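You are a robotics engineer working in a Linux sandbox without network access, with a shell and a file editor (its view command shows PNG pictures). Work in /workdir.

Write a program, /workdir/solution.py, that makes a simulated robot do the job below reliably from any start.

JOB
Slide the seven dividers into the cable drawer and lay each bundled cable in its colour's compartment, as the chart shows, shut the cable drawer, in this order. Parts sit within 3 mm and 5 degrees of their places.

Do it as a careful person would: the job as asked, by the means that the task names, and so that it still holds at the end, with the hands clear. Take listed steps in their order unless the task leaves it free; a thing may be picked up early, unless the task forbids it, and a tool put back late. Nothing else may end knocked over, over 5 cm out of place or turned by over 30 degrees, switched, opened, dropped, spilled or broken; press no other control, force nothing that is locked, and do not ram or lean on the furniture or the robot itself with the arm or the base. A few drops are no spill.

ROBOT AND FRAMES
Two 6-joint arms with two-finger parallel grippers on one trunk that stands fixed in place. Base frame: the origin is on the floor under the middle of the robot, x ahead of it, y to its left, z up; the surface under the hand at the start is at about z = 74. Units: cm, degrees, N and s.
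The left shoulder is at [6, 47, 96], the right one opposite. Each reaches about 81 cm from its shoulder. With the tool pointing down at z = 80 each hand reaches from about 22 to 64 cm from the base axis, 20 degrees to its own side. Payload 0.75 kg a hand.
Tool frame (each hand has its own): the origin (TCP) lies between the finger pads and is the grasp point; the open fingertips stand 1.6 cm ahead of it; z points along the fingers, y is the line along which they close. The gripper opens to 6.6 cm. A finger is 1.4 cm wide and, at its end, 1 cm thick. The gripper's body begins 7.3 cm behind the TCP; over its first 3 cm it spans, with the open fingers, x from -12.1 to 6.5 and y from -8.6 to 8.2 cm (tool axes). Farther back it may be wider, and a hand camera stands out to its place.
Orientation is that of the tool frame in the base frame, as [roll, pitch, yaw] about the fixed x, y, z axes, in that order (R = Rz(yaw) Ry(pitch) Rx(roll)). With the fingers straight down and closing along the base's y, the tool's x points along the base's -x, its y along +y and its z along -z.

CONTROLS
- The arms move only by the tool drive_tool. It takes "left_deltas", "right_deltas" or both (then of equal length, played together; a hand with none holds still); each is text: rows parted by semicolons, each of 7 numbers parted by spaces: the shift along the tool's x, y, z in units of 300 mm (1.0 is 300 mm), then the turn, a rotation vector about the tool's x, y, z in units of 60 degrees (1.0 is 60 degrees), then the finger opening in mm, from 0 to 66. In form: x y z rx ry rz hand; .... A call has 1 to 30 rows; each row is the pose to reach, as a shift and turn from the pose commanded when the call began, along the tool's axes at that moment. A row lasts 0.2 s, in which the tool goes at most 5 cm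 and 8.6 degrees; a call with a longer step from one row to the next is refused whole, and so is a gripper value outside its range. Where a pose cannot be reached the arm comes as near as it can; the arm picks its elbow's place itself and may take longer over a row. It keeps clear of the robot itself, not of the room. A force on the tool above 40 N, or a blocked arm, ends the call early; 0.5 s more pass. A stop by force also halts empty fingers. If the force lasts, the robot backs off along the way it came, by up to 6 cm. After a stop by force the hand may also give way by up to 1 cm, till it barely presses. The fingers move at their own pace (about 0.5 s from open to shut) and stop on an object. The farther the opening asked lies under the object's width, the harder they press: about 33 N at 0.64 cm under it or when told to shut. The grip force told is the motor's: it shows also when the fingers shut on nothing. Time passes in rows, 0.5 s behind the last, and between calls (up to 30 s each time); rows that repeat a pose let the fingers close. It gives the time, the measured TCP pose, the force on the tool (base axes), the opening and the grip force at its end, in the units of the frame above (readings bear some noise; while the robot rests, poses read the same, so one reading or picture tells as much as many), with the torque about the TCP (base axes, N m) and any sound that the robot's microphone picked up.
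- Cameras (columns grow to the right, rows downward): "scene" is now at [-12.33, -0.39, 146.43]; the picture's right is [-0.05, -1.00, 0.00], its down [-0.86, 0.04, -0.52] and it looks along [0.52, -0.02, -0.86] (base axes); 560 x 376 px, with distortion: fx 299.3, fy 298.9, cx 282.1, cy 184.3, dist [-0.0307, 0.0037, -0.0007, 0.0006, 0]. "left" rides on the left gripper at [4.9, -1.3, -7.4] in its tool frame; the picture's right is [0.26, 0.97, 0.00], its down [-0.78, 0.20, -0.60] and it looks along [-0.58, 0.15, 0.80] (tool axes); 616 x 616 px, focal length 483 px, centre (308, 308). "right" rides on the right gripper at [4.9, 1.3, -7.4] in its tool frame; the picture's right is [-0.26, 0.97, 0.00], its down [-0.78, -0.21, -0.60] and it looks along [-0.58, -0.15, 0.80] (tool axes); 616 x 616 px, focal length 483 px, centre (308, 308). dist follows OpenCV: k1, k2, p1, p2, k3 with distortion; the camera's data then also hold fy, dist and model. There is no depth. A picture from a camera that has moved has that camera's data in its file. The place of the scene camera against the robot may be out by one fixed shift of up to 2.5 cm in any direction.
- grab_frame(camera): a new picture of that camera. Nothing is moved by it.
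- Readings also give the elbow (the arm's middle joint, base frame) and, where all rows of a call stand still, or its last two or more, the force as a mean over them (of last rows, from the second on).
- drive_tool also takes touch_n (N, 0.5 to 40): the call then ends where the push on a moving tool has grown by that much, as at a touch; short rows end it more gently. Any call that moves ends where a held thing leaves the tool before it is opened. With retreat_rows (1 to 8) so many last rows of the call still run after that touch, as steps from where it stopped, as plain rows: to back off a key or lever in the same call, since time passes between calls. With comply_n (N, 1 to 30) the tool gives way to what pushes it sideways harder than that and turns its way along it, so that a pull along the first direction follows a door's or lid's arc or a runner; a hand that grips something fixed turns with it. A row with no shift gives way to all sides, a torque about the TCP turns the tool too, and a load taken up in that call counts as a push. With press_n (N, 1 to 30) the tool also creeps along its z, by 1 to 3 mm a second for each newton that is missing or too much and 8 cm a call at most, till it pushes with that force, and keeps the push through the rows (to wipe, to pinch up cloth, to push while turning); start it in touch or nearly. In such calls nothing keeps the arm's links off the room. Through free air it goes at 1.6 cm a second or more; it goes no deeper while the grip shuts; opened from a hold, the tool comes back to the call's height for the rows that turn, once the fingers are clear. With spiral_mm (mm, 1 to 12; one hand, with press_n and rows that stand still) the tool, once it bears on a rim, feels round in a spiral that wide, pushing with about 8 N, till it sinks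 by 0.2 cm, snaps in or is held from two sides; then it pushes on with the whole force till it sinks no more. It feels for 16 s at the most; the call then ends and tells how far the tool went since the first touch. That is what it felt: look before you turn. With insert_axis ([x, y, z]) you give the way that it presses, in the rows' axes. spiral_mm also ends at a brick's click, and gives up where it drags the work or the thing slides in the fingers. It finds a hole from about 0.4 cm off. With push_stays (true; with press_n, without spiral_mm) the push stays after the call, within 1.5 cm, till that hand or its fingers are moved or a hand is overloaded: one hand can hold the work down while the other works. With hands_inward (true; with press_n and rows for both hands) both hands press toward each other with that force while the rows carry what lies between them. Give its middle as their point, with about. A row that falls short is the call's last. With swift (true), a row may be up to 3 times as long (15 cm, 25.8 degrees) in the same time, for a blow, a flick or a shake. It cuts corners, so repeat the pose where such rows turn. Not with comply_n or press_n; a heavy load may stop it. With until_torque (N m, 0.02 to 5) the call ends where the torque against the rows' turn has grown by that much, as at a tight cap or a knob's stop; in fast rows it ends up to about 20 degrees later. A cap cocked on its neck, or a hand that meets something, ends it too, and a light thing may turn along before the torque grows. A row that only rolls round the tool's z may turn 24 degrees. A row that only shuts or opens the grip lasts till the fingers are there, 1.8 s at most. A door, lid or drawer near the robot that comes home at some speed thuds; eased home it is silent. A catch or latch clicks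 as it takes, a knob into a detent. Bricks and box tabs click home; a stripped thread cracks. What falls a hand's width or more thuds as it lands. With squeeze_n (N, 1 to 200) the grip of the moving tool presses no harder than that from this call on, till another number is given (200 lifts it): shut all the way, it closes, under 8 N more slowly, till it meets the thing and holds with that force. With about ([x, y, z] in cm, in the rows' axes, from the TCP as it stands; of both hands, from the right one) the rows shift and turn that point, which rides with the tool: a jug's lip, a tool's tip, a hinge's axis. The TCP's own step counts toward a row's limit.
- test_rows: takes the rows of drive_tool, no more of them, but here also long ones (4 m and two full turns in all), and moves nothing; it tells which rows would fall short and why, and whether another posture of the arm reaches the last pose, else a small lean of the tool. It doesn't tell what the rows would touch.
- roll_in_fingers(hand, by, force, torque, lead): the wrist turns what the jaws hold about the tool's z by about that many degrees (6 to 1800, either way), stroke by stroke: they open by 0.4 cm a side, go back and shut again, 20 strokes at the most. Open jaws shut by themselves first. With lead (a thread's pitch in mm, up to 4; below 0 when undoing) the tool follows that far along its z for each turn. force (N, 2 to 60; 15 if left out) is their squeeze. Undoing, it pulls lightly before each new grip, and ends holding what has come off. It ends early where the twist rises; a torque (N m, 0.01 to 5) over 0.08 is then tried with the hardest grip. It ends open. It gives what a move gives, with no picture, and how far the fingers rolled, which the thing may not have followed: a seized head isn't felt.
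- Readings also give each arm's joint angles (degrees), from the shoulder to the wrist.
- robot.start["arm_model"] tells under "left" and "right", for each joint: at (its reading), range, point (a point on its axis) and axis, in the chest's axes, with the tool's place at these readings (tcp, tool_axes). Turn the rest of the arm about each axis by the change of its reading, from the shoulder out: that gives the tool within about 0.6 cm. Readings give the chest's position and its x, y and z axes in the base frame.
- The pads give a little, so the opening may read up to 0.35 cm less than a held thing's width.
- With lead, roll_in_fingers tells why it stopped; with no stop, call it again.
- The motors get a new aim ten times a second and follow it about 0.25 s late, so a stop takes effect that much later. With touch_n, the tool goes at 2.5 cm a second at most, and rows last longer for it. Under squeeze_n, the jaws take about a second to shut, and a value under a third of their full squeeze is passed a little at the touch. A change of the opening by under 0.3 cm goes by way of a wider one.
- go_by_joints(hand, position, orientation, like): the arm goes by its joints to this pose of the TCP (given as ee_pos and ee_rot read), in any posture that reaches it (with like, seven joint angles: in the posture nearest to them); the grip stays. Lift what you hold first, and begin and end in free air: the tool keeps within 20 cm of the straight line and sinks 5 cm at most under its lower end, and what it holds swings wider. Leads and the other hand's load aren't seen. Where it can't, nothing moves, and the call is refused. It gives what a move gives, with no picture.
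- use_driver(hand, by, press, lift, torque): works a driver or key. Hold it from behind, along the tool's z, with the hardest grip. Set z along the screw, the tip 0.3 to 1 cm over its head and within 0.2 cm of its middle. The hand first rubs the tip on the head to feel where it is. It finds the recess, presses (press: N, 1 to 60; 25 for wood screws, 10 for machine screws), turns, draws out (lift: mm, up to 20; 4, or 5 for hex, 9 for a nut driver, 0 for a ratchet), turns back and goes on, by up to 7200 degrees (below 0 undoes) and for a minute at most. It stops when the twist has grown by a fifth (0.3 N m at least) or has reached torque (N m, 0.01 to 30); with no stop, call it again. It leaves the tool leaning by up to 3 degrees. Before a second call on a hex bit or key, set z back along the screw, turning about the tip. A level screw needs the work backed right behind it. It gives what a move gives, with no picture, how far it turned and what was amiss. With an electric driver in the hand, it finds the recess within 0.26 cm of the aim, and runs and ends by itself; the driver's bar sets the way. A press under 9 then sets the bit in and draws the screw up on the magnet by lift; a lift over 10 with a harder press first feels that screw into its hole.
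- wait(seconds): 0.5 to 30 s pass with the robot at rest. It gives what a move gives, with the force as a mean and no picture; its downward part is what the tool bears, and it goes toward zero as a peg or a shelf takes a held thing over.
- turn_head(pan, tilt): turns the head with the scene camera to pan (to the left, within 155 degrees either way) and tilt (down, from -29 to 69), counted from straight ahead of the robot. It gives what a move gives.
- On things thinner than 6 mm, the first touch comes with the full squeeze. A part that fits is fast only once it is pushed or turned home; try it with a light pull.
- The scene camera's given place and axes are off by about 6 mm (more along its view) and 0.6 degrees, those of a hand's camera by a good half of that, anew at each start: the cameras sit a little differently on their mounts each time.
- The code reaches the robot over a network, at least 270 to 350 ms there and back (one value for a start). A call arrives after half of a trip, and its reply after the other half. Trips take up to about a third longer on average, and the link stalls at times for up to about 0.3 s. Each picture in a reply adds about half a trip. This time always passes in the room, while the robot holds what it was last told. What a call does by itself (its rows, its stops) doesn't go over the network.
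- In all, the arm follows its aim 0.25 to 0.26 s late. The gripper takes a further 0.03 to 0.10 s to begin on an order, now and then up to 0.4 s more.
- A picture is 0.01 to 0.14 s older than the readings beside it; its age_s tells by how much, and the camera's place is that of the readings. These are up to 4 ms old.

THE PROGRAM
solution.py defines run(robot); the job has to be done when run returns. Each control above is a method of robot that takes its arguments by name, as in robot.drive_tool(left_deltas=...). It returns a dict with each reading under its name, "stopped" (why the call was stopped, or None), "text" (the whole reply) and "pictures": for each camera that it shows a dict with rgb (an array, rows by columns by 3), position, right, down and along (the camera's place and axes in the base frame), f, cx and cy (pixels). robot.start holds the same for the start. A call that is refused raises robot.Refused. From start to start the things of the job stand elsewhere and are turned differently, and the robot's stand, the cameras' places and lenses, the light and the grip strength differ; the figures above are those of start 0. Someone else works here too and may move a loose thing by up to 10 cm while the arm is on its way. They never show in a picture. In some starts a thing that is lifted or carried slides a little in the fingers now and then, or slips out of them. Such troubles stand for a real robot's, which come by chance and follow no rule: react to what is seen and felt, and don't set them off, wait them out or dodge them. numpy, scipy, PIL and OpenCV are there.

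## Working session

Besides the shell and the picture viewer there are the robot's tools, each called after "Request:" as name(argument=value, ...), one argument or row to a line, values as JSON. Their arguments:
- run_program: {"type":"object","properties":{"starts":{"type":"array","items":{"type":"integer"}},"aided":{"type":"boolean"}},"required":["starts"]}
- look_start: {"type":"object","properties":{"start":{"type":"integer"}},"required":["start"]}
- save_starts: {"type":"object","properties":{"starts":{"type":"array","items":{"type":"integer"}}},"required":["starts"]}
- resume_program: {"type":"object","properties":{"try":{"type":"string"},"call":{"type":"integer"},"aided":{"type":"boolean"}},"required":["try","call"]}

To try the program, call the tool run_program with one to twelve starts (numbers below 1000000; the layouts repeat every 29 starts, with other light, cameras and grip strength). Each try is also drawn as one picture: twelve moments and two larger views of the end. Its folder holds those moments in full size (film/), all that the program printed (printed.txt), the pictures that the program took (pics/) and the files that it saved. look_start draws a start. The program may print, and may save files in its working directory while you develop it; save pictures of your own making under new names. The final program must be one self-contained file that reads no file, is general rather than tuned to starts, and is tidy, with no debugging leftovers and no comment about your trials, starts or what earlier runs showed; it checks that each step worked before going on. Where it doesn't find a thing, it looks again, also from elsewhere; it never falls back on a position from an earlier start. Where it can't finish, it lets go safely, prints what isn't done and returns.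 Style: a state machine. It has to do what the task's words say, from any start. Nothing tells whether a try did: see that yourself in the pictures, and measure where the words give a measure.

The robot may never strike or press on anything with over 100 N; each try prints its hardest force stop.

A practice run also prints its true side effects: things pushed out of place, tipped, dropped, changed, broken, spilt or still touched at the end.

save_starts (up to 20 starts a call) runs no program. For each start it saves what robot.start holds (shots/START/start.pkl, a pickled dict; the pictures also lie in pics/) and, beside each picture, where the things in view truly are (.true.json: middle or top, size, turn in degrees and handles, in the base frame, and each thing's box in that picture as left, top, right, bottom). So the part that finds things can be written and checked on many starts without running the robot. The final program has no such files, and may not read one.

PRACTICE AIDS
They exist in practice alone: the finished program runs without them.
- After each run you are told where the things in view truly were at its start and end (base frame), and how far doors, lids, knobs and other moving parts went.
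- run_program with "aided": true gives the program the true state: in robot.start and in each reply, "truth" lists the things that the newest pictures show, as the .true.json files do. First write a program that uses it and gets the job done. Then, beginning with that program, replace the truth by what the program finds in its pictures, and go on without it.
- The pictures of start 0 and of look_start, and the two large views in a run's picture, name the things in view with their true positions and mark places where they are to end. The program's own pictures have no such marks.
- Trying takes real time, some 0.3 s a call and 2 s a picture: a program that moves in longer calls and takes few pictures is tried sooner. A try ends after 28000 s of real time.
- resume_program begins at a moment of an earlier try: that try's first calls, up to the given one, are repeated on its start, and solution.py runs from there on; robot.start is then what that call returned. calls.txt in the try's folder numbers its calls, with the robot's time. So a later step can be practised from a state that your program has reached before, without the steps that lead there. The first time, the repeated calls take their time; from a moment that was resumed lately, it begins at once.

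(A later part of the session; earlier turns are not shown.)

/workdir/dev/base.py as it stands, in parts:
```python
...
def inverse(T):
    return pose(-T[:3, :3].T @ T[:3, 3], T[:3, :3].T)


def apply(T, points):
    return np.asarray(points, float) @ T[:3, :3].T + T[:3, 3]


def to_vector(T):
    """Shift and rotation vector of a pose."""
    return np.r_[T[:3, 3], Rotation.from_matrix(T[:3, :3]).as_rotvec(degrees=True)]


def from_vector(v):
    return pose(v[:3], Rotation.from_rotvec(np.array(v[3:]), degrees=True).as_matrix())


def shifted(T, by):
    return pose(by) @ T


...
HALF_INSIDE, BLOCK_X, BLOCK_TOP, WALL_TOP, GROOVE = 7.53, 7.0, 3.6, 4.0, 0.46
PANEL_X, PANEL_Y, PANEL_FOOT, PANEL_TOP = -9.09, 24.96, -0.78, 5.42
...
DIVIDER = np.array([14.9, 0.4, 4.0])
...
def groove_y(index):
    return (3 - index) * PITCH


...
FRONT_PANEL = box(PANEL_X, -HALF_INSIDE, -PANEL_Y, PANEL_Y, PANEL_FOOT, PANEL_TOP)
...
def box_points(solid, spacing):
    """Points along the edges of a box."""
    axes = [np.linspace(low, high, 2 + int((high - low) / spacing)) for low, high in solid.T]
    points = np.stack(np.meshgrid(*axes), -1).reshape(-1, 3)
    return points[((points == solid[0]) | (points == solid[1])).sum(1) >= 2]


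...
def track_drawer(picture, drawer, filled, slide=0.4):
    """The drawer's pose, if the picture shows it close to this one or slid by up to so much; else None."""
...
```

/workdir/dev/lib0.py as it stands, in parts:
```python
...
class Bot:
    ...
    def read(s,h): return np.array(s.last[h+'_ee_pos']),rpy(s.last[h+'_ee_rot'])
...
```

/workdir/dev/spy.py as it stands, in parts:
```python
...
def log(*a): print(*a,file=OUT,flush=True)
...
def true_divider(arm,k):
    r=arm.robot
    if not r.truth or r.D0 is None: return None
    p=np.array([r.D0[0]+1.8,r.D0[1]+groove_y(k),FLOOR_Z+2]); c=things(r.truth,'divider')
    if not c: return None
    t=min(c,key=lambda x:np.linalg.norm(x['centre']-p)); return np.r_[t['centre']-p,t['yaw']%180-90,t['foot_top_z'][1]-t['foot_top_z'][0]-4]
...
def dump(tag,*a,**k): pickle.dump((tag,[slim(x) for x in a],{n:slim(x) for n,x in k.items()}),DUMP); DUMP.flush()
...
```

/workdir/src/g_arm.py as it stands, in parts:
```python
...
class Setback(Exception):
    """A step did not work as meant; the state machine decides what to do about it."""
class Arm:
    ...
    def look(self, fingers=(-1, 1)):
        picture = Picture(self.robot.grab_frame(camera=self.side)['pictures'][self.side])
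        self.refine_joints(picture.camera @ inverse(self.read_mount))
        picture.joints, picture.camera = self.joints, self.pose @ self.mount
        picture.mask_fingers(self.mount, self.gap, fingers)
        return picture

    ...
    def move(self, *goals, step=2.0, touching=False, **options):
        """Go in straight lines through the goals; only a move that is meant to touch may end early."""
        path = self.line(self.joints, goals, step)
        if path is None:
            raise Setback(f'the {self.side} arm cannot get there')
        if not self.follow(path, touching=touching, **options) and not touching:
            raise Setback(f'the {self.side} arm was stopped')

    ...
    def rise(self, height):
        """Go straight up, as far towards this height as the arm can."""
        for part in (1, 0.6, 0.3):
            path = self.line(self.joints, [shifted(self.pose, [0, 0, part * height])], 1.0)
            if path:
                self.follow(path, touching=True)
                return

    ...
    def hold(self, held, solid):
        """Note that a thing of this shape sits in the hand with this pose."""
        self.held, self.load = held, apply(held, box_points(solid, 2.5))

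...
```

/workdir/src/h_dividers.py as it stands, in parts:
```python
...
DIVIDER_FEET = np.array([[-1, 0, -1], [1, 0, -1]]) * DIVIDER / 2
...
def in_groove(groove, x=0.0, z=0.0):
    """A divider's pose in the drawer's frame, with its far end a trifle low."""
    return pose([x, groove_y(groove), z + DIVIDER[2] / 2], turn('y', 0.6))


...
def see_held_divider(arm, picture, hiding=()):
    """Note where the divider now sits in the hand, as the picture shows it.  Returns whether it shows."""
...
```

```bash
cd /workdir && grep -n -E "sight|fit_divider|SETBACK" runs/020_start1/log.txt | cut -c1-210 | head -70
```

```text
29:fit_divider 40 106.2
32:    sight 41 [-8.4  -0.26  6.76] [ 6.5  -0.15  6.66] True true [-1.1 -0.2  6.7  0.   0.2] F [3.7 4.9 2.1]
35:    sight 43 [-7.06  0.01  7.09] [ 7.84 -0.04  6.95] True true [0.3 0.  7.  0.  0.2] F [-13.3 -19.   -0.1]
38:    sight 45 [-7.39 -0.3   4.75] [ 7.51 -0.37  4.63] True true [ 0.  -0.2  4.6 -1.   0.2] F [16.3 21.9 -2.3]
41:    sight 47 [-7.39 -0.3   4.78] [ 7.51 -0.35  4.66] True true [ 0.  -0.2  4.7 -1.   0.1] F [13.5 17.4 -2.5]
44:    sight 49 [-7.39 -0.3   4.81] [ 7.51 -0.35  4.67] True true [ 0.  -0.2  4.7 -1.   0.2] F [12.2 15.6 -2.2]
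47:    sight 51 [-7.39 -0.31  4.83] [ 7.51 -0.35  4.7 ] True true [ 0.  -0.2  4.7 -1.   0.2] F [10.5 13.5 -1.8]
50:    sight 53 [-7.39 -0.3   4.86] [ 7.51 -0.34  4.72] True true [ 0.  -0.2  4.7 -1.   0.2] F [ 8.8 11.9 -2.9]
53:    sight 55 [-7.38 -0.3   4.88] [ 7.52 -0.34  4.75] True true [ 0.  -0.2  4.7 -1.   0.1] F [ 8.7 11.6 -2.3]
56:    sight 57 [-7.38 -0.3   4.9 ] [ 7.52 -0.33  4.77] True true [ 0.  -0.2  4.8 -1.   0.1] F [ 6.7  9.7 -2. ]
59:    sight 59 [-7.4  -0.42  4.63] [ 7.5  -0.5   4.51] True true [ 0.  -0.4  4.5 -1.   0.2] F [15.9 19.8 -4.3]
62:    sight 61 [-7.38 -0.4   4.68] [ 7.52 -0.48  4.56] True true [ 0.  -0.3  4.6 -1.   0.1] F [-1.7 -2.4 -3.4]
65:    sight 63 [-7.39 -0.38  4.67] [ 7.51 -0.41  4.6 ] True true [ 0.  -0.3  4.6 -1.   0.1] F [ 0.8 -1.4  2.2]
68:    sight 65 [-7.38 -0.04  4.98] [ 7.52 -0.08  4.95] True true [-0.1  0.   4.9 -1.   0. ] F [-13.5 -19.6   1.6]
70:    sight 67 [-7.52 -0.14  3.16] [ 7.38 -0.05  3.07] False true [-0.1  0.   3.   0.   0.1] F [3.4 4.3 3. ]
85:fit_divider 82 175.1
88:    sight 83 [-8.46 -0.04  7.13] [ 6.44 -0.03  6.95] True true [0. 6. 0. 0. 0.] F [ 1.  -0.3  3.4]
91:    sight 85 [-7.23 -0.01  6.82] [7.67 0.01 6.65] True true [0. 6. 0. 0. 0.] F [-8.3 -8.9  2.4]
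94:    sight 87 [-7.45 -0.28  4.93] [ 7.44 -0.35  4.68] True true [ 0.  -0.3  4.7  0.   0.3] F [13.3 14.8 -3. ]
97:    sight 89 [-7.46 -0.39  4.71] [ 7.44 -0.46  4.52] True true [ 0.  -0.4  4.4  0.   0.1] F [6.  5.5 2.4]
100:    sight 91 [-7.44 -0.35  4.76] [ 7.45 -0.43  4.55] True true [ 0.  -0.4  4.5  0.   0.2] F [ -8.8 -11.3   2.5]
103:    sight 93 [-7.45 -0.31  4.78] [ 7.45 -0.38  4.55] True true [ 0.  -0.4  4.5  0.   0.2] F [-7.1 -8.6  2.6]
106:    sight 95 [-7.46 -0.34  4.59] [ 7.44 -0.38  4.46] True true [-0.1 -0.4  4.3  0.   0.1] F [4.7 4.5 3.2]
109:    sight 97 [-7.45 -0.36  4.57] [ 7.45 -0.4   4.43] True true [-0.1 -0.4  4.3  0.   0. ] F [-4.  -5.9  1.7]
112:    sight 99 [-7.45 -0.34  4.58] [ 7.45 -0.36  4.44] True true [-0.1 -0.4  4.3  0.   0. ] F [-6.6 -6.7  2.3]
115:    sight 101 [-7.45 -0.3   4.58] [ 7.45 -0.32  4.44] True true [-0.1 -0.3  4.3  0.   0. ] F [-5.7 -7.   2.4]
118:    sight 103 [-7.45 -0.28  4.57] [ 7.45 -0.29  4.43] True true [-0.1 -0.3  4.3  0.   0. ] F [-5.3 -7.2  2.9]
121:    sight 105 [-7.45 -0.26  4.56] [ 7.45 -0.26  4.43] True true [-0.1 -0.3  4.3  0.   0. ] F [-4.9 -6.3  2.7]
124:    sight 107 [-7.45 -0.23  4.55] [ 7.45 -0.23  4.42] True true [-0.1 -0.2  4.3  0.   0.1] F [-3.9 -5.5  1.8]
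127:    sight 109 [-7.45 -0.22  4.54] [ 7.45 -0.22  4.41] True true [-0.1 -0.2  4.3  0.   0.1] F [-3.7 -3.2  2.7]
130:    sight 111 [-7.45 -0.2   4.53] [ 7.45 -0.2   4.4 ] True true [-0.1 -0.2  4.2  0.   0.1] F [-2.2 -4.3  1.6]
133:    sight 113 [-7.45 -0.2   4.51] [ 7.45 -0.19  4.39] True true [-0.1 -0.2  4.2  0.   0.1] F [-4.1 -6.1  0.7]
136:    sight 115 [-7.45 -0.18  4.48] [ 7.44 -0.19  4.35] True true [-0.1 -0.2  4.2  0.   0. ] F [3.4 4.9 2.7]
139:    sight 117 [-7.46 -0.25  4.4 ] [ 7.44 -0.26  4.26] True true [-0.1 -0.3  4.1  0.   0. ] F [5.4 5.4 3. ]
142:    sight 119 [-7.45 -0.32  4.3 ] [ 7.45 -0.31  4.15] True true [-0.1 -0.3  4.   0.   0. ] F [5.3 5.2 2.6]
145:    sight 121 [-7.44 -0.25  4.55] [ 7.46 -0.3   4.43] True true [-0.1 -0.3  4.3  0.   0. ] F [ 8.2  8.1 -5.3]
148:    sight 123 [-7.44 -0.19  4.62] [ 7.46 -0.24  4.53] True true [-0.1 -0.2  4.4  0.   0. ] F [ 4.1  4.3 -2.3]
151:    sight 125 [-7.43 -0.14  4.69] [ 7.47 -0.18  4.6 ] True true [-0.1 -0.2  4.4  0.   0.1] F [ 0.1  0.2 -2.8]
154:    sight 127 [-7.45 -0.22  4.62] [ 7.45 -0.27  4.5 ] True true [-0.1 -0.3  4.3  0.   0.1] F [12.5 14.2 -3.2]
157:    sight 129 [-7.45 -0.33  4.52] [ 7.45 -0.39  4.38] True true [-0.1 -0.4  4.2  0.   0.1] F [12.5 15.  -3.9]
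160:    sight 131 [-7.45 -0.35  4.54] [ 7.45 -0.39  4.4 ] True true [-0.1 -0.4  4.2  0.   0.1] F [-3.9 -5.4  3. ]
163:    sight 133 [-7.47 -0.33  4.56] [ 7.44 -0.35  4.42] True true [-0.1 -0.4  4.2  0.   0.1] F [-5.2 -7.7  1.6]
164:SETBACK fit_divider the divider does not enter its groove 134
169:fit_divider 138 241.3
172:    sight 139 [-8.96  0.05  7.73] [6.02 0.24 7.49] True true [0. 6. 0. 0. 0.] F [1.2 2.5 2.7]
175:    sight 141 [-7.52  0.09  7.52] [7.6  0.11 6.9 ] True true [0. 6. 0. 0. 0.] F [-10.2 -12.3   0.9]
178:    sight 143 [-8.07  0.42  8.64] [7.63 0.05 3.72] True true [0.4 0.1 5.8 0.  1.2] F [-13.  -12.4   1.6]
181:    sight 145 [-7.3   0.22  9.  ] [13.3  -0.36  0.25] True true [ 0.3 -0.2  5.5  1.   0.4] F [13.1 16.  -5. ]
185:SETBACK fit_divider the divider cannot be made out in the fingers 147
193:SETBACK hand_over the hands cannot meet 149
201:SETBACK hand_over the hands cannot meet 151
208:SETBACK hand_over the hands cannot meet 153
216:SETBACK hand_over the hands cannot meet 155
224:SETBACK hand_over neither hand gets a grip that suits a groove 157
232:SETBACK hand_over the hands cannot meet 159
240:SETBACK hand_over the hands cannot meet 161
248:SETBACK hand_over the hands cannot meet 163
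```

```bash
cd /workdir && sed -n '/^class Insertion/,/^def seat_of/p' /tmp/src_019/h_dividers.py; cat dev/ins.py; python3 dev/ins.py '019*' | cut -c1-200
```

```text
class Insertion:
    """Steers a held divider into its groove by sight."""

    def __init__(self, arm, drawer, groove, order, filled):
        self.arm, self.drawer, self.groove, self.order, self.filled = arm, drawer, groove, order, filled
        self.nudge = 0.0

    def goal(self, x, y, z):
        return self.drawer @ shifted(in_groove(self.groove, x, z), [self.nudge * (x > 0), y, 0]) @ inverse(self.arm.held)

    def sight(self, drawer_too=True):
        """Look afresh.  Returns the divider's near and far foot, measured from the middle of the groove."""
        arm, picture = self.arm, self.arm.look()
        fit = drawer_too and fit_drawer(picture, inverse(picture.camera) @ self.drawer, self.order, self.filled)
        if fit:
            self.drawer = picture.camera @ fit.T
        see_held_divider(arm, picture)
        feet = apply(inverse(self.drawer) @ arm.pose @ arm.held, DIVIDER_FEET) - [0, groove_y(self.groove), 0]
        log('    sight', arm.robot.n, feet[0], feet[1], fit and fit.count, 'true', true_divider(arm, self.groove), 'F', arm.force)  #dbg
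        return feet

    def run(self):
        """Pass the front panel's top, line up, and go down with the near end drawn against the panel."""
        arm, stage, sidesteps = self.arm, 'high', [0, 0.12, -0.12, 0.22, -0.22]
        for _ in range(24):
            before = arm.held
            feet = self.sight(drawer_too=stage != 'entering')
            pivoted = to_vector(inverse(before) @ arm.held)[4]
            aside = np.abs(feet[:, 1] - sidesteps[0]).max()
            if stage == 'entering' and feet[:, 2].max() < 3.1:
                arm.move(self.goal(-0.1, 0, -0.15), step=0.4, touching=True)
                return
            if stage == 'entering':
                stage, sidesteps = 'low', sidesteps[1:] + sidesteps[:1]
            elif stage == 'low' and feet[0, 2] > PANEL_TOP - 0.1 and pivoted > 1.5:
                stage, self.nudge = 'high', min(self.nudge + 0.2, 0.6)
            elif stage == 'low' and aside < 0.17 and feet[:, 2].max() < PANEL_TOP - 0.15:
                stage = 'entering'
            elif stage == 'high' and -7.45 < feet[0, 0] - self.nudge < -6.9 and aside < 0.4 and feet[0, 2] < 7.2:
                stage = 'low'
            if stage == 'entering':
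                arm.move(*(self.goal(-0.25, sidesteps[0], z) for z in (4.2, 2.4)), step=0.25, touching=True)
            else:
                # The joints overshoot when they reverse, so each correction goes on downward if there is room.
                top, bottom = (6.5, 5.75) if stage == 'high' else (4.9, 4.3)
                height = feet[:, 2].mean() - 0.15
                height = min(height, top) if height > bottom else top + 0.4 * (height < bottom - 0.3)
                arm.move(self.goal(0.15, sidesteps[0], height), step=0.5, touching=feet[:, 2].min() < 4.1)
        raise Setback('the divider does not enter its groove')


def seat_of(picture, drawer, groove, filled):
import sys,re,glob
for f in sorted(sum((glob.glob(f'/workdir/runs/{a}/log.txt') for a in sys.argv[1:]),[])):
    L=open(f).read().split('\n'); cur=[]
    for l in L:
        if l.startswith('    sight'): cur.append(l)
        if l.startswith(('check_divider','SETBACK fit_div')) and cur:
            def p(l):
                v=re.findall(r'\[([^\]]*)\]',l); a=[float(x) for x in v[0].split()]; b=[float(x) for x in v[1].split()]; t=v[2].split() if len(v)>3 else ['']*5
                return f'({a[0]:.2f},{a[1]:+.2f},{a[2]:.1f}|{b[1]:+.2f},{b[2]:.1f} t{t[0]},{t[1]})'
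            k=next((i for i,c in enumerate(cur) if 'False' in c),len(cur)-1)
            print(f.split('/')[-2][4:],cur[k].split()[1],len(cur),*map(p,cur[max(0,k-1):k+1]),'' if k==len(cur)-1 else 'CAUGHT'); cur=[]
start0 47 5 (-7.32,-0.03,5.0|+0.05,4.8 t0.1,0.) (-7.43,-0.04,2.6|+0.02,2.6 t-0.1,0.) 
start0 69 5 (-7.18,-0.12,5.0|-0.10,4.8 t0.3,-0.1) (-7.55,+0.01,2.8|+0.05,2.6 t0.,0.) 
start0 92 5 (-7.41,-0.14,4.8|-0.08,4.6 t0.,-0.1) (-7.42,-0.06,2.6|+0.05,2.6 t-0.1,0.) 
start0 127 4 (-7.37,-0.09,5.0|-0.04,4.8 t0.,0.1) (-7.48,-0.10,2.7|-0.05,3.0 t-0.1,0.1) 
start0 165 5 (-7.37,-0.06,4.9|-0.09,4.8 t0.1,0.) (-7.47,+0.10,2.7|+0.09,2.5 t0.,0.1) 
start0 190 6 (-7.27,-0.08,4.7|+0.00,4.5 t0.1,0.) (-7.49,-0.04,2.9|+0.01,2.8 t0.,0.) 
start0 220 8 (-7.33,-0.05,4.5|+0.03,4.4 t0.2,0.) (-7.42,+0.02,2.5|+0.02,2.4 t0.,0.) 
start1 51 9 (-7.29,-0.07,5.0|-0.13,4.8 t0.2,0.) (-7.55,-0.06,3.1|-0.02,3.0 t0.,0.) CAUGHT
start1 82 5 (-7.34,-0.09,5.0|-0.04,4.8 t0.1,-0.1) (-7.47,-0.07,2.8|-0.05,2.6 t-0.1,0.) 
start1 102 4 (-7.37,+0.09,5.1|+0.16,4.8 t0.1,0.1) (-7.54,-0.05,2.8|-0.02,2.7 t-0.1,-0.1) 
start1 122 4 (-7.41,+0.02,5.0|+0.10,4.7 t0.,0.) (-7.54,-0.03,2.8|+0.01,2.7 t-0.1,-0.1) 
start1 142 4 (-7.27,-0.06,5.1|-0.10,4.8 t0.1,-0.1) (-7.48,-0.05,2.9|-0.02,2.7 t-0.1,-0.1) 
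start1 163 4 (-7.46,-0.14,5.1|-0.08,4.9 t0.1,-0.1) (-7.57,-0.03,2.7|+0.01,2.5 t0.,0.) 
start2 48 6 (-7.21,-0.15,4.9|-0.17,4.8 t0.1,-0.1) (-7.41,-0.08,3.0|-0.03,3.0 t-0.1,0.) 
start2 85 5 (-7.37,-0.12,5.0|-0.06,4.9 t0.,-0.1) (-7.40,-0.08,3.0|-0.05,3.0 t-0.1,0.) 
start2 106 4 (-7.13,-0.09,5.1|-0.11,5.0 t0.2,-0.1) (-7.40,-0.05,2.9|-0.04,2.8 t-0.1,0.) 
start2 132 6 (-7.41,-0.14,4.8|-0.06,4.7 t0.,-0.1) (-7.41,-0.07,3.0|-0.07,2.9 t0.,0.) 
start2 154 5 (-7.37,-0.07,5.0|-0.05,4.8 t0.1,-0.1) (-7.44,+0.02,2.9|-0.03,2.9 t-0.1,0.) 
start2 189 4 (-7.37,-0.07,5.2|-0.13,5.2 t0.1,0.) (-7.58,-0.09,2.6|-0.06,2.4 t0.,0.1) 
start3 61 5 (-7.36,-0.10,4.9|-0.13,4.8 t0.,0.1) (-7.48,-0.15,2.9|-0.08,2.9 t-0.1,0.1) 
start3 97 19 (-7.22,+0.01,5.1|+0.03,5.1 t0.1,0.1) (-7.18,-0.02,2.9|+0.33,3.9 t0.,0.2) CAUGHT
start3 208 24 (-6.94,-0.32,6.1|-0.32,5.6 t-0.9,1.2) (-6.98,+0.02,6.4|-0.20,5.9 t-1.,1.3) 
start4 48 5 (-7.30,-0.05,5.0|-0.07,4.8 t0.1,-0.1) (-7.46,-0.05,2.9|-0.05,3.0 t-0.1,0.) 
start4 97 14 (-7.35,+0.02,4.8|-0.01,4.6 t0.1,0.1) (-7.50,+0.18,3.7|-0.00,2.7 t0.,0.2) CAUGHT
start4 134 5 (-7.33,+0.05,5.0|+0.06,4.8 t0.1,0.) (-7.48,-0.06,2.8|-0.05,2.6 t-0.1,0.) 
start4 154 4 (-7.42,-0.02,5.0|-0.05,4.7 t0.,0.) (-7.52,-0.03,2.8|-0.01,2.8 t-0.1,0.) 
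start4 176 5 (-7.44,-0.09,4.4|-0.16,4.2 t0.1,-0.2) (-7.46,+0.00,2.6|+0.05,2.5 t0.,0.) 
start4 198 4 (-7.22,+0.09,5.3|-0.10,5.1 t0.3,-0.1) (-7.53,+0.06,2.7|-0.04,2.5 t0.,0.) 
start5 61 5 (-7.46,-0.07,4.9|-0.05,4.7 t0.,0.1) (-7.46,-0.12,2.7|-0.02,2.6 t-0.1,0.1) 
start5 98 4 (-7.24,+0.01,5.0|+0.04,5.0 t0.2,0.) (-7.49,+0.00,2.8|+0.00,2.8 t-0.1,0.) 
start5 136 5 (-7.44,-0.13,5.0|-0.08,4.7 t0.,-0.1) (-7.53,-0.07,2.7|+0.01,2.6 t-0.1,0.) 
start5 189 5 (-7.17,-0.08,5.1|-0.11,5.1 t0.2,-0.1) (-7.53,+0.01,2.8|+0.03,2.6 t0.,0.) 
start5 225 4 (-7.19,-0.03,5.2|+0.04,5.2 t0.2,0.) (-7.51,+0.02,2.7|+0.01,2.9 t0.,0.1) 
start5 248 7 (-7.40,-0.05,4.7|-0.12,4.5 t0.1,-0.1) (-7.42,+0.04,3.4|+0.04,3.5 t0.1,-0.1) CAUGHT
start6 57 4 (-7.33,-0.05,5.0|-0.02,4.8 t0.1,0.1) (-7.48,-0.07,2.8|-0.02,2.7 t0.,0.1) 
start6 94 5 (-7.39,-0.04,5.1|-0.05,5.0 t0.,0.) (-7.46,-0.01,2.8|-0.05,2.7 t-0.1,0.) 
start6 129 12 (-7.45,-0.06,4.7|-0.06,4.6 t0.,0.1) (-7.57,+0.20,4.0|+0.03,2.9 t0.1,0.2) CAUGHT
start7 51 6 (-7.35,+0.12,5.0|+0.12,4.8 t0.1,0.1) (-7.47,-0.07,2.5|-0.04,2.5 t-0.1,0.) 
start7 73 5 (-7.27,+0.09,4.8|+0.04,4.6 t0.2,0.1) (-7.53,-0.08,2.6|-0.07,2.4 t0.,0.) 
start7 97 6 (-7.30,+0.03,5.0|-0.00,4.8 t0.2,0.) (-7.53,-0.02,2.6|+0.00,2.4 t0.,0.) 
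start7 119 4 (-7.40,-0.08,4.9|-0.08,4.7 t0.1,-0.1) (-7.52,-0.12,2.7|-0.07,2.5 t0.,0.) 
start7 147 7 (-7.51,-0.15,4.9|-0.07,5.0 t-0.1,-0.1) (-7.54,-0.05,2.8|-0.06,2.7 t-0.1,-0.1) 
start7 220 14 (-9.46,+0.98,6.7|+1.28,4.8 t1.9,0.) (-9.18,+0.76,8.1|+1.34,4.7 t1.9,0.) 
```

```bash
cd /workdir && sed -n 160,200p runs/020_start1/log.txt | cut -c1-200; cat dev/t_v.py; cat dev/viz.py
```

```text
    sight 131 [-7.45 -0.35  4.54] [ 7.45 -0.39  4.4 ] True true [-0.1 -0.4  4.2  0.   0.1] F [-3.9 -5.4  3. ]
  track [-0.01 -0.   -0.   -0.   -0.   -0.01] 170 0.92
     held [ 0.01  0.01 -0.04  0.08 -0.07 -0.11] 176 0.99
    sight 133 [-7.47 -0.33  4.56] [ 7.44 -0.35  4.42] True true [-0.1 -0.4  4.2  0.   0.1] F [-5.2 -7.7  1.6]
SETBACK fit_divider the divider does not enter its groove 134
recover 134 235.2
choose 136 238.8
carry_divider 136 238.8
     held [-0.02 -0.02  0.06 -0.33 -0.43  0.2 ] 165 0.94
fit_divider 138 241.3
  track [-0.01  0.05  0.11 -0.06 -0.28 -0.01] 220 0.88
     held [ 0.04  0.1  -0.39  0.73 -0.96 -0.61] 168 0.99
    sight 139 [-8.96  0.05  7.73] [6.02 0.24 7.49] True true [0. 6. 0. 0. 0.] F [1.2 2.5 2.7]
  track [ 0.01 -0.    0.01 -0.05 -0.18 -0.04] 197 0.88
     held [ 0.07  0.2  -0.79  1.21 -2.3  -1.03] 149 0.99
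    sight 141 [-7.52  0.09  7.52] [7.6  0.11 6.9 ] True true [0. 6. 0. 0. 0.] F [-10.2 -12.3   0.9]
  track [-0.01  0.01 -0.02 -0.01 -0.06 -0.03] 192 0.91
     held [ 0.5   0.11 -0.13  1.03  6.46  1.25] 156 0.84
    sight 143 [-8.07  0.42  8.64] [7.63 0.05 3.72] True true [0.4 0.1 5.8 0.  1.2] F [-13.  -12.4   1.6]
  track [-0.02  0.02 -0.06  0.05 -0.1   0.02] 190 0.89
     held [-0.14  0.33  0.84  1.71 -0.06  0.08] 197 0.88
    sight 145 [-7.3   0.22  9.  ] [13.3  -0.36  0.25] True true [ 0.3 -0.2  5.5  1.   0.4] F [13.1 16.  -5. ]
  track [ 0.02 -0.06  0.04  0.01  0.03  0.05] 242 0.83
     held [ 150850.13   36533.65 -447915.24       0.03       0.27      -0.09] 0 0.0
     held [ 1386.82   325.03 -4056.5     -3.9     -1.72     4.05] 0 0.0
SETBACK fit_divider the divider cannot be made out in the fingers 147
recover 147 254.2
choose 148 257.8
carry_divider 148 257.8
     held [-18.07   3.3    4.32   0.02   0.01   0.  ] 0 0.0
     held [ 4.65e+08  1.12e+08 -1.38e+09  9.49e-06 -4.77e-06 -8.27e-06] 6 0.01
   not seen
hand_over 149 257.8
SETBACK hand_over the hands cannot meet 149
recover 149 257.8
choose 150 263.4
carry_divider 150 263.4
     held [ 293.26   82.14 -955.22   16.58    9.53  -11.61] 0 0.0
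     held [ 18.91   0.76 -36.93 -12.04   4.59   0.14] 1 0.0
   not seen
hand_over 151 263.4
import sys; sys.path.insert(0,'/workdir/dev')
from viz import *
def files(run): return sorted((f for f in glob.glob(f'/workdir/runs/{run}/pics/*.png') if '/000_' not in f),key=lambda f:int(f.split('/')[-1].split('_')[0]))
def calls(run): return [int(l.split()[0].strip(':.')) for l in open(f'/workdir/runs/{run}/calls.txt') if 'grab_frame' in l]
ims=[]
for a in sys.argv[3:]:
    run,ns=a.split(':'); F=files(run); C=calls(run)
    for n in ns.split(','):
        i=min(range(len(C)),key=lambda i:abs(C[i]-int(n))); im=np.array(Image.open(F[i]).convert('RGB')); o=np.zeros((616,616,3),np.uint8); o[:im.shape[0],:im.shape[1]]=im
        cv2.putText(o,f'{run[4:]} {C[i]}',(5,605),0,.8,(0,255,0),2); ims.append(o)
sheet(ims,int(sys.argv[1]),'/workdir/dev/v.png',float(sys.argv[2]))
from base import *
def draw(p,T,edges,solids=(),o=None,col=(0,255,0),gain=None):
    if o is None:
        o=p.rgb*(gain or min(2.5,200/np.percentile(p.rgb,90))); o[~p.free]=o[~p.free]*.8+[0,0,50]; o=np.clip(o,0,255).astype(np.uint8)
    P,_,_=edge_points(edges,.25); c=apply(T,P); P=P[(c[:,2]>2)&unhidden(inverse(T)[:3,3],P,solids)]; uv=p.pixels(apply(T,P)); uv=uv[p.shows(uv,1)]
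    for u,v in uv.round().astype(int): o[v,u]=col
    return o
def sheet(ims,cols,out='dev/v.png',scale=1):
    ims=list(ims)
    while len(ims)%cols: ims.append(ims[0]*0)
    m=np.vstack([np.hstack(ims[i:i+cols]) for i in range(0,len(ims),cols)])
    if scale!=1: m=cv2.resize(m,None,fx=scale,fy=scale,interpolation=cv2.INTER_AREA if scale<1 else cv2.INTER_NEAREST)
    cv2.imwrite(out,m[...,::-1])
def hand_read(last,side): return pose(last[side+'_ee_pos'],turn('xyz',last[side+'_ee_rot']))@pose([0,0,1.6])
def q_read(last,side): return np.array(last[side+'_joint angles'])[[0,1,3,4,5,6]]*JOINT_SIGNS[side]
np.set_printoptions(precision=2,suppress=True,linewidth=170)
import pickle, glob, json, base
from PIL import Image
def load_pic(png):
    d=json.load(open(png[:-4]+'.json')); d['rgb']=np.array(Image.open(png).convert('RGB')); return Picture(d)
def replay(run,tag=None):
    files=sorted((f for f in glob.glob(f'/workdir/runs/{run}/pics/*.png') if '/000_' not in f),key=lambda f:int(f.split('/')[-1].split('_')[0])); f=open(f'/workdir/runs/{run}/dump.pkl','rb')
    def fat(x):
        if isinstance(x,tuple) and len(x)==2 and isinstance(x[0],str):
            if x[0]=='PICS': return [fat(p) for p in x[1]]
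            if x[0]=='GRID': return getattr(base,x[1]) if x[1] else None
            if x[0]=='PIC':
                d=dict(x[1]); p=load_pic(files[d['index']]); sh=d.pop('shape'); d['free']=np.unpackbits(d['free'])[:sh[0]*sh[1]].reshape(sh).astype(bool); p.__dict__.update(d); p.file=files[d['index']]; return p
        return x
    while True:
        try: t,a,k=pickle.load(f)
        except EOFError: return
        if tag is None or t==tag: yield t,[fat(x) for x in a],{n:fat(x) for n,x in k.items()}
PAL=dict(table=(200,190,160),lining=(200,100,30),wood=(140,110,60),case=(70,20,10),neutral=(255,255,255),blue=(0,80,255),green=(0,200,0),yellow=(255,255,0),pink=(255,120,220),red=(255,0,0))
def kinds(plan):
    o=np.array([PAL[k] for k in TONES],np.uint8)[plan.kinds]; o[~plan.known]=0; return o.transpose(1,0,2)[::-1,::-1].copy()
```

```bash
cd /workdir && python3 dev/t_v.py 3 0.7 020_start1:133,137,139,141,143,145
```

```text
(no output)
```

View /workdir/dev/v.png

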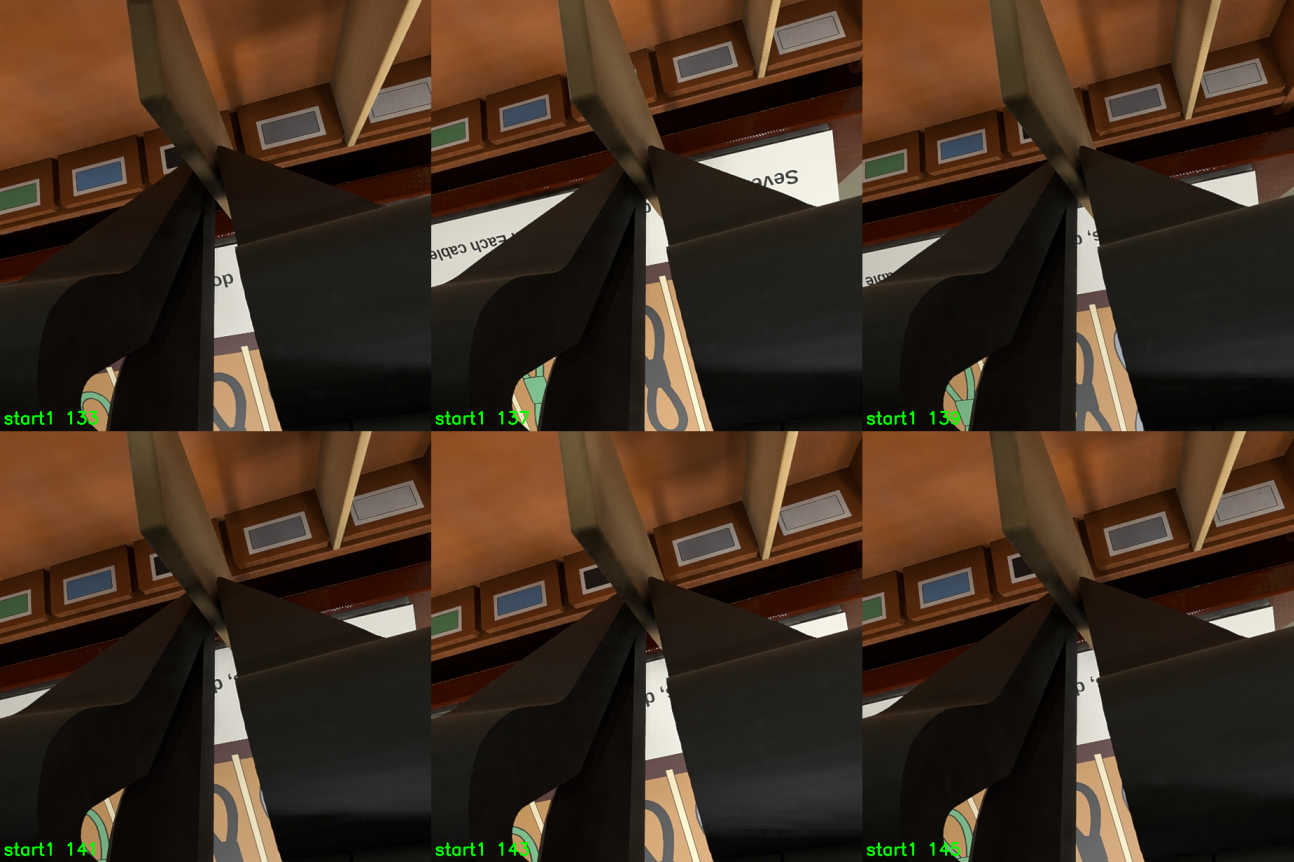

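```bash
cd /workdir && cat > dev/t_dr.py <<'E'
import sys; sys.path.insert(0,'/workdir/dev')
from viz import *
import re
for run in sorted(glob.glob('/workdir/runs/020*')):
    L=open(run+'/log.txt').read().split('\n'); prev=None; done=True
    calls={}
    for l in open(run+'/calls.txt'):
        calls[int(l.split()[0].strip(':.'))]=l
    f=open(run+'/dump.pkl','rb'); J=[]
    while True:
        try: t,a,k=pickle.load(f)
        except EOFError: break
        if t=='track_drawer': J.append((a[0][1]['index'],a[0][1]['joints']))
    C=[n for n,l in calls.items() if 'grab_frame' in l]; J={C[i]:q for i,q in J}
    for l in L:
        if l.startswith('fit_divider'): done=False; prev=None
        if l.startswith('SETBACK'): break
        if l.startswith('    sight') and not done:
            v=[np.array(x.split(),float) for x in re.findall(r'\[([^\]]*)\]',l)]; n=int(l.split()[1])
            if prev is not None and v[0][2]<5.3:
                q=J.get(n)
                print(run[-7:],n,'waist',None if q is None else q[:3].round(),'before',prev[0],prev[1][1],'after',v[0],v[1][1],'F',v[-1]); done=True
            prev=v
E
python3 dev/t_dr.py
```

```text
_start1 45 waist [53. 63. 36.] before [-7.06  0.01  7.09] -0.04 after [-7.39 -0.3   4.75] -0.37 F [16.3 21.9 -2.3]
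_start1 87 waist [49. 47. 65.] before [-7.23 -0.01  6.82] 0.01 after [-7.45 -0.28  4.93] -0.35 F [13.3 14.8 -3. ]
start17 49 waist [54. 58. 45.] before [-7.37  0.13  6.43] 0.21 after [-7.43 -0.13  4.75] -0.23 F [17.9 23.8 -5. ]
start17 85 waist [50. 46. 68.] before [-7.38  0.07  6.46] 0.04 after [-7.4  -0.11  5.12] -0.23 F [13.2 14.  -5.6]
_start2 43 waist [56. 58. 45.] before [-7.18  0.09  7.02] 0.17 after [-7.41 -0.25  5.24] -0.32 F [12.1 17.7 -2.8]
_start3 45 waist [48. 58. 46.] before [-7.31  0.03  6.27] 0.03 after [-7.53 -0.06  4.94] -0.24 F [20.4 21.2 -6.4]
_start3 73 waist [43. 47. 67.] before [-7.28  0.15  6.41] 0.17 after [-7.58 -0.07  4.94] -0.23 F [13.8 12.9 -3.7]
_start3 114 waist [-29.  29.  99.] before [-7.23 -0.1   6.44] -0.07 after [-7.4  -0.09  5.09] -0.1 F [15.3 -6.3 -4.2]
_start3 153 waist [-36.  34.  90.] before [-7.32 -0.09  6.6 ] -0.12 after [-7.45 -0.24  5.08] -0.26 F [13.6 -9.3 -5.6]
_start3 201 waist [-41.  40.  79.] before [-7.34  0.01  6.34] -0.03 after [-7.49  0.09  4.97] 0.14 F [ 16.2 -12.3  -6.1]
_start4 43 waist [48. 55. 51.] before [-7.36  0.08  6.71] 0.14 after [-7.48  0.04  5.05] 0.07 F [12.6 12.7 -5.6]
_start4 65 waist [43. 45. 71.] before [-7.44 -0.14  6.65] -0.11 after [-7.45 -0.2   5.01] -0.29 F [14.1 12.6 -4.3]
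_start5 45 waist [45. 56. 47.] before [-7.32  0.22  6.97] 0.34 after [-7.56 -0.18  5.03] -0.24 F [15.8 12.7 -2.6]
_start5 70 waist [41. 46. 68.] before [-7.33  0.2   6.52] 0.25 after [-7.55  0.16  5.  ] 0.06 F [16.8 13.  -5.5]
_start5 110 waist [-29.  28. 101.] before [-7.36 -0.26  6.15] -0.3 after [-7.47 -0.24  5.26] -0.2 F [13.7 -7.6 -6.8]
_start5 154 waist [-36.  33.  92.] before [-7.29  0.07  6.71] 0.05 after [-7.47  0.17  5.15] 0.28 F [12.1 -9.7 -5.4]
_start6 43 waist [48. 58. 44.] before [-7.3   0.08  6.7 ] 0.08 after [-7.55 -0.    5.06] -0.0 F [19.7 22.2 -4.1]
_start6 66 waist [44. 47. 66.] before [-7.39  0.03  6.44] -0.0 after [-7.57  0.    5.08] -0.09 F [16.4 16.  -3.9]
_start6 104 waist [-28.  29. 100.] before [-7.39 -0.12  6.27] -0.11 after [-7.5  -0.08  5.07] -0.0 F [13.5 -6.4 -3.9]
_start6 145 waist [-35.  34.  91.] before [-7.29 -0.11  6.33] -0.26 after [-7.5   0.13  4.98] 0.32 F [ 16.  -10.1  -6. ]
_start7 46 waist [54. 57. 47.] before [-7.43  0.12  6.51] 0.21 after [-7.5  -0.12  4.72] -0.19 F [17.4 22.2 -4.5]
_start7 73 waist [51. 46. 70.] before [-7.36 -0.01  5.98] 0.01 after [-7.68  0.31  4.76] 0.26 F [13.9 16.1 -6.4]
_start7 98 waist [46. 37. 85.] before [-7.43  0.04  6.45] 0.04 after [-7.5  -0.12  5.05] -0.22 F [12.  10.4 -3.8]
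```

```bash
cd /workdir && python3 - <<'E'
import re
p='src/h_dividers.py'; s=open(p).read()
a=s.index('class Insertion:'); b=s.index('def seat_of')
s=s[:a]+'''class Insertion:
    """Steers a held divider into its groove by sight: over the front panel, into line, and down."""

    def __init__(self, arm, drawer, groove, filled):
        self.arm, self.drawer, self.groove, self.filled = arm, drawer, groove, filled
        self.sidesteps, self.aside = itertools.cycle((0.12, -0.12, 0.0)), 0.0
        self.clear, self.pull = 0.15, 0.25

    def goal(self, x, z, y=0.0):
        return self.drawer @ shifted(in_groove(self.groove, x, z), [0, self.aside + y, 0]) @ inverse(self.arm.held)

    def sight(self, drawer_too):
        """Look afresh.  Returns the divider's near and far foot, measured from the middle of the groove."""
        arm, picture = self.arm, self.arm.look()
        drawer = track_drawer(picture, self.drawer, self.filled) if drawer_too else None
        self.drawer = self.drawer if drawer is None else drawer
        if not see_held_divider(arm, picture, [(self.drawer, [FRONT_PANEL])]):
            raise Setback('the divider cannot be made out in the fingers')
        feet = apply(inverse(self.drawer) @ arm.pose @ arm.held, DIVIDER_FEET) - [0, groove_y(self.groove), 0]
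        log('    sight', arm.robot.n, feet[0], feet[1], drawer_too and drawer is not None, 'true', true_divider(arm, self.groove), 'F', arm.force)  #dbg
        return feet

    def run(self):
        state = self.above_panel
        for _ in range(30):
            state = state(self.sight(state != self.entering))
            if state is None:
                return
        raise Setback('the divider does not enter its groove')

    def correct(self, feet, top, bottom):
        """The joints overshoot when they reverse, so a correction goes on downward if there is room."""
        height = feet[:, 2].mean() - 0.15
        height = min(height, top) if height > bottom else top + 0.4 * (height < bottom - 0.3)
        self.arm.move(self.goal(self.clear, height), step=0.5, touching=feet[:, 2].min() < WALL_TOP + 0.1)

    def above_panel(self, feet):
        ahead = feet[0, 0] + DIVIDER[0] / 2 - self.clear
        if -0.15 < ahead < 0.4 and np.abs(feet[:, 1]).max() < 0.4 and feet[0, 2] < 7.2:
            self.correct(feet, 4.9, 4.3)
            return self.behind_panel
        self.correct(feet, 6.5, 5.75)
        return self.above_panel

    def behind_panel(self, feet):
        """Once in line, go down with the near end drawn against the panel, which drags it towards the shoulder."""
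        if feet[0, 2] > PANEL_TOP - 0.1 and feet[0, 2] > feet[1, 2] + 0.45:
            self.clear = min(self.clear + 0.15, 0.5)
            self.correct(feet, 6.5, 5.75)
            return self.above_panel
        if np.abs(feet[:, 1] - self.aside).max() < 0.16 and feet[:, 2].max() < PANEL_TOP - 0.15:
            self.arm.move(*(self.goal(-self.pull, z, -0.05 * self.arm.sign) for z in (4.2, 2.4)), step=0.25, touching=True)
            return self.entering
        self.correct(feet, 4.9, 4.3)
        return self.behind_panel

    def entering(self, feet):
        """Go on down if both ends are in; else back off, to try again away from where the higher end is caught."""
        if feet[:, 2].max() < 3.25:
            self.arm.move(self.goal(-0.2, -0.15, -self.aside), step=0.4, touching=True)
            return None
        caught = feet[feet[:, 2].argmax()]
        self.aside = np.clip(self.aside - 0.7 * caught[1], -0.25, 0.25) if abs(caught[1]) > 0.15 else next(self.sidesteps)
        self.pull = min(self.pull + 0.12 * (caught[0] > HALF_INSIDE), 0.6)
        self.arm.rise(5.0 - feet[:, 2].mean())
        return self.behind_panel


'''+s[b:]
open(p,'w').write(s)
p='src/g_arm.py'; s=open(p).read()
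s=s.replace("self.held, self.load = held, apply(held, box_points(solid, 2.5))","self.held, self.load = from_vector(to_vector(held)), apply(held, box_points(solid, 2.5))")
open(p,'w').write(s)
E
cat dev/build.sh; dev/build.sh; cat dev/x_cab.py; ls dev; sed -n 1,60p runs/020_start3/log.txt | cut -c1-160
```

```text
#!/bin/sh
cd /workdir && cat src/*.py > dev/base.py && cat dev/base.py dev/spy.py "$@" > solution.py && python3 -m py_compile solution.py && (python3 -m pyflakes solution.py 2>/dev/null | grep -v redefinition; true)
_choose=Job.choose
def choose(self):
    if len(self.filled)<7:
        self.filled=list(range(7)); self.room.put('full rack',self.rack,rack_solids(range(7))); self.slots=[]
    return _choose(self)
Job.choose=choose
MOST_SETBACKS=4
P.pkl
ba0.py
ba1.py
ba2.py
base.py
build.sh
c.png
crop.py
fake.py
fing.py
fits.pkl
ims.pkl
ins.py
k.py
lab.py
lay.py
lib0.py
m.png
m0.png
m12.png
m18.png
m2.py
m24.png
m6.png
mk.sh
mont.py
plot.py
r.png
reach.py
rect.py
sc.py
spy.py
st.py
st2.py
st3.py
sum.py
sw.py
t1.py
t_cab.py
t_cal.py
t_col.py
t_col2.py
t_div.py
t_dr.py
t_far.py
t_fing.py
t_fol.py
t_ho.py
t_k.py
t_lab.py
t_lag.py
t_pl.py
t_rep.py
t_sc.py
t_sc0.py
t_sil.py
t_sl.py
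t_take.py
t_tr.py
t_v.py
v.png
viz.py
x_cab.py
x_data.py
x_data2.py
x_ins.py
x_probe.py
x_sing.py
survey 0 0
  drawer 0.55898976 [58.1   9.04 75.  ] 1535 0.9522332506203474
  chart 202 87 [0.02 0.22 0.22 0.24 0.31 0.2  0.21 0.23]
  rack [ 37.28 -25.68] 7.999999999999997 0.7302725
  cable white [40.9 -9.6] 0 0.96
  cable grey [37.9  4.5] 90 0.82
  cable black [38.2 55.2] 18 0.62
  cable blue [28.6 -5.7] 102 0.77
  cable green [43.9 18. ] 0 0.87
  cable yellow [37.3 40.8] 168 0.7
  cable pink [31.  17.1] 0 0.83
  cable red [41.5 30.9] 144 0.76
  neutrals [-0.17, 0.04, -1.07]
calibrate 4 8.8
  calibrated 6 [0.23 0.17 0.05 0.1  0.11 0.12] [ 0.31  0.07 -0.1  -1.91  0.3   1.6 ] [-1.89  0.89  0.08]
  calibrated 6 [0.23 0.18 0.05 0.1  0.11 0.12] [ 0.31  0.07 -0.11 -1.92  0.3   1.61] [-1.89  0.89  0.08]
calibrate 16 39.9
  calibrated 6 [0.35 0.1  0.07 0.07 0.12 0.15] [ 0.76  0.16 -0.21 -2.37  0.17 -2.15] [-2.19  0.76 -0.02]
  calibrated 6 [0.35 0.1  0.07 0.07 0.12 0.15] [ 0.76  0.16 -0.21 -2.37  0.17 -2.15] [-2.19  0.76 -0.02]
choose 29 72.6
take_divider 29 72.6
  rack 0 [0.  0.2 0. ] 0.64 true [ 0.09 -0.06  0.    0.9 ]
  take 33 [ 0.05 -0.02 -0.05 -0.77 -0.44  0.67] 369 0.9 true [ 0.05 -0.04  0.05  0.22]
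   hand [-0.04 -0.13 -0.01  0.13 -0.15 -0.43]
   gap 0.31
lift_divider 35 94.5
carry_divider 36 97.0
     held [-0.14  0.03 -0.14  0.45  0.23  0.15] 167 0.96
fit_divider 38 104.2
  track [-0.16  0.1  -0.01 -0.   -0.07 -0.1 ] 199 0.85
     held [ 0.09 -0.01 -0.04 -0.2  -0.02  0.12] 175 1.0
    sight 39 [-8.6  -0.08  7.2 ] [ 6.3  -0.08  6.97] True true [-1.1 -0.1  7.   0.   0.2] F [-13.2 -16.7   0.8]
  track [ 0.01  0.   -0.02 -0.05 -0.1  -0.05] 187 0.84
     held [-0.01 -0.    0.01 -0.02 -0.08 -0.02] 174 0.99
    sight 41 [-7.48 -0.    6.44] [7.42 0.03 6.21] True true [0.  0.  6.2 0.  0.3] F [-15.6 -16.6   0.6]
  track [ 0.03 -0.01 -0.01 -0.02 -0.04 -0.04] 183 0.84
     held [-0.09  0.01  0.04  0.12 -0.04 -0.11] 174 1.0
    sight 43 [-7.31  0.03  6.27] [7.58 0.03 6.03] True true [0.1 0.  6.  0.  0.3] F [-15.5 -18.1   0.7]
  track [-0.    0.03  0.01 -0.01 -0.02 -0.01] 173 0.9
     held [ 0.09  0.   -0.07  0.02  0.09  0.07] 173 0.99
    sight 45 [-7.53 -0.06  4.94] [ 7.37 -0.24  4.81] True true [ 0.  -0.1  4.7 -1.   0.1] F [20.4 21.2 -6.4]
  track [-0.   -0.   -0.01  0.01 -0.01 -0.02] 175 0.9
     held [ 0.   -0.    0.   -0.02  0.02  0.01] 173 0.99
    sight 47 [-7.53 -0.09  5.  ] [ 7.37 -0.14  4.87] True true [ 0.  -0.1  4.8  0.   0.2] F [ 9.6 11.4 -4.1]
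  track [ 0.01  0.   -0.03 -0.02 -0.02  0.01] 174 0.89
     held [-0.   -0.01  0.03 -0.09 -0.    0.04] 174 1.0
    sight 49 [-7.5  -0.03  5.06] [ 7.4  -0.12  4.94] True true [ 0.  -0.1  4.9  0.   0.1] F [ 3.2  1.4 -3.9]
     held [-0.02 -0.    0.01  0.01 -0.08 -0.25] 157 0.95
    sight 51 [-7.45  0.05  3.  ] [7.45 0.02 2.97] False true [0.  0.  2.9 0.  0.1] F [3.  2.3 4.2]
leave_divider 52 124.3
check_divider 54 127.8
  track [-0.02  0.07  0.02  0.04  0.03 -0.01] 222 0.95
    seat 5 [ -7.59 -11.92  -0.09] [  7.31 -11.92  -0.3 ] 192 0.97
  DIVIDER 5 right [-0.09 -0.3 ] true [0. 0. 0. 0. 0.]
choose 56 129.9
take_divider 56 129.9
  rack 1 [-0.  -0.2  0. ] 0.75 true [0.14 0.   0.   0.9 ]
  take 60 [-0.03  0.04 -0.01 -0.17  0.01  0.55] 283 0.84 true [ 0.17 -0.04  0.01  0.35]
   hand [ 0.07 -0.14  0.04  0.44  0.11  0.15]
   gap 0.32
```

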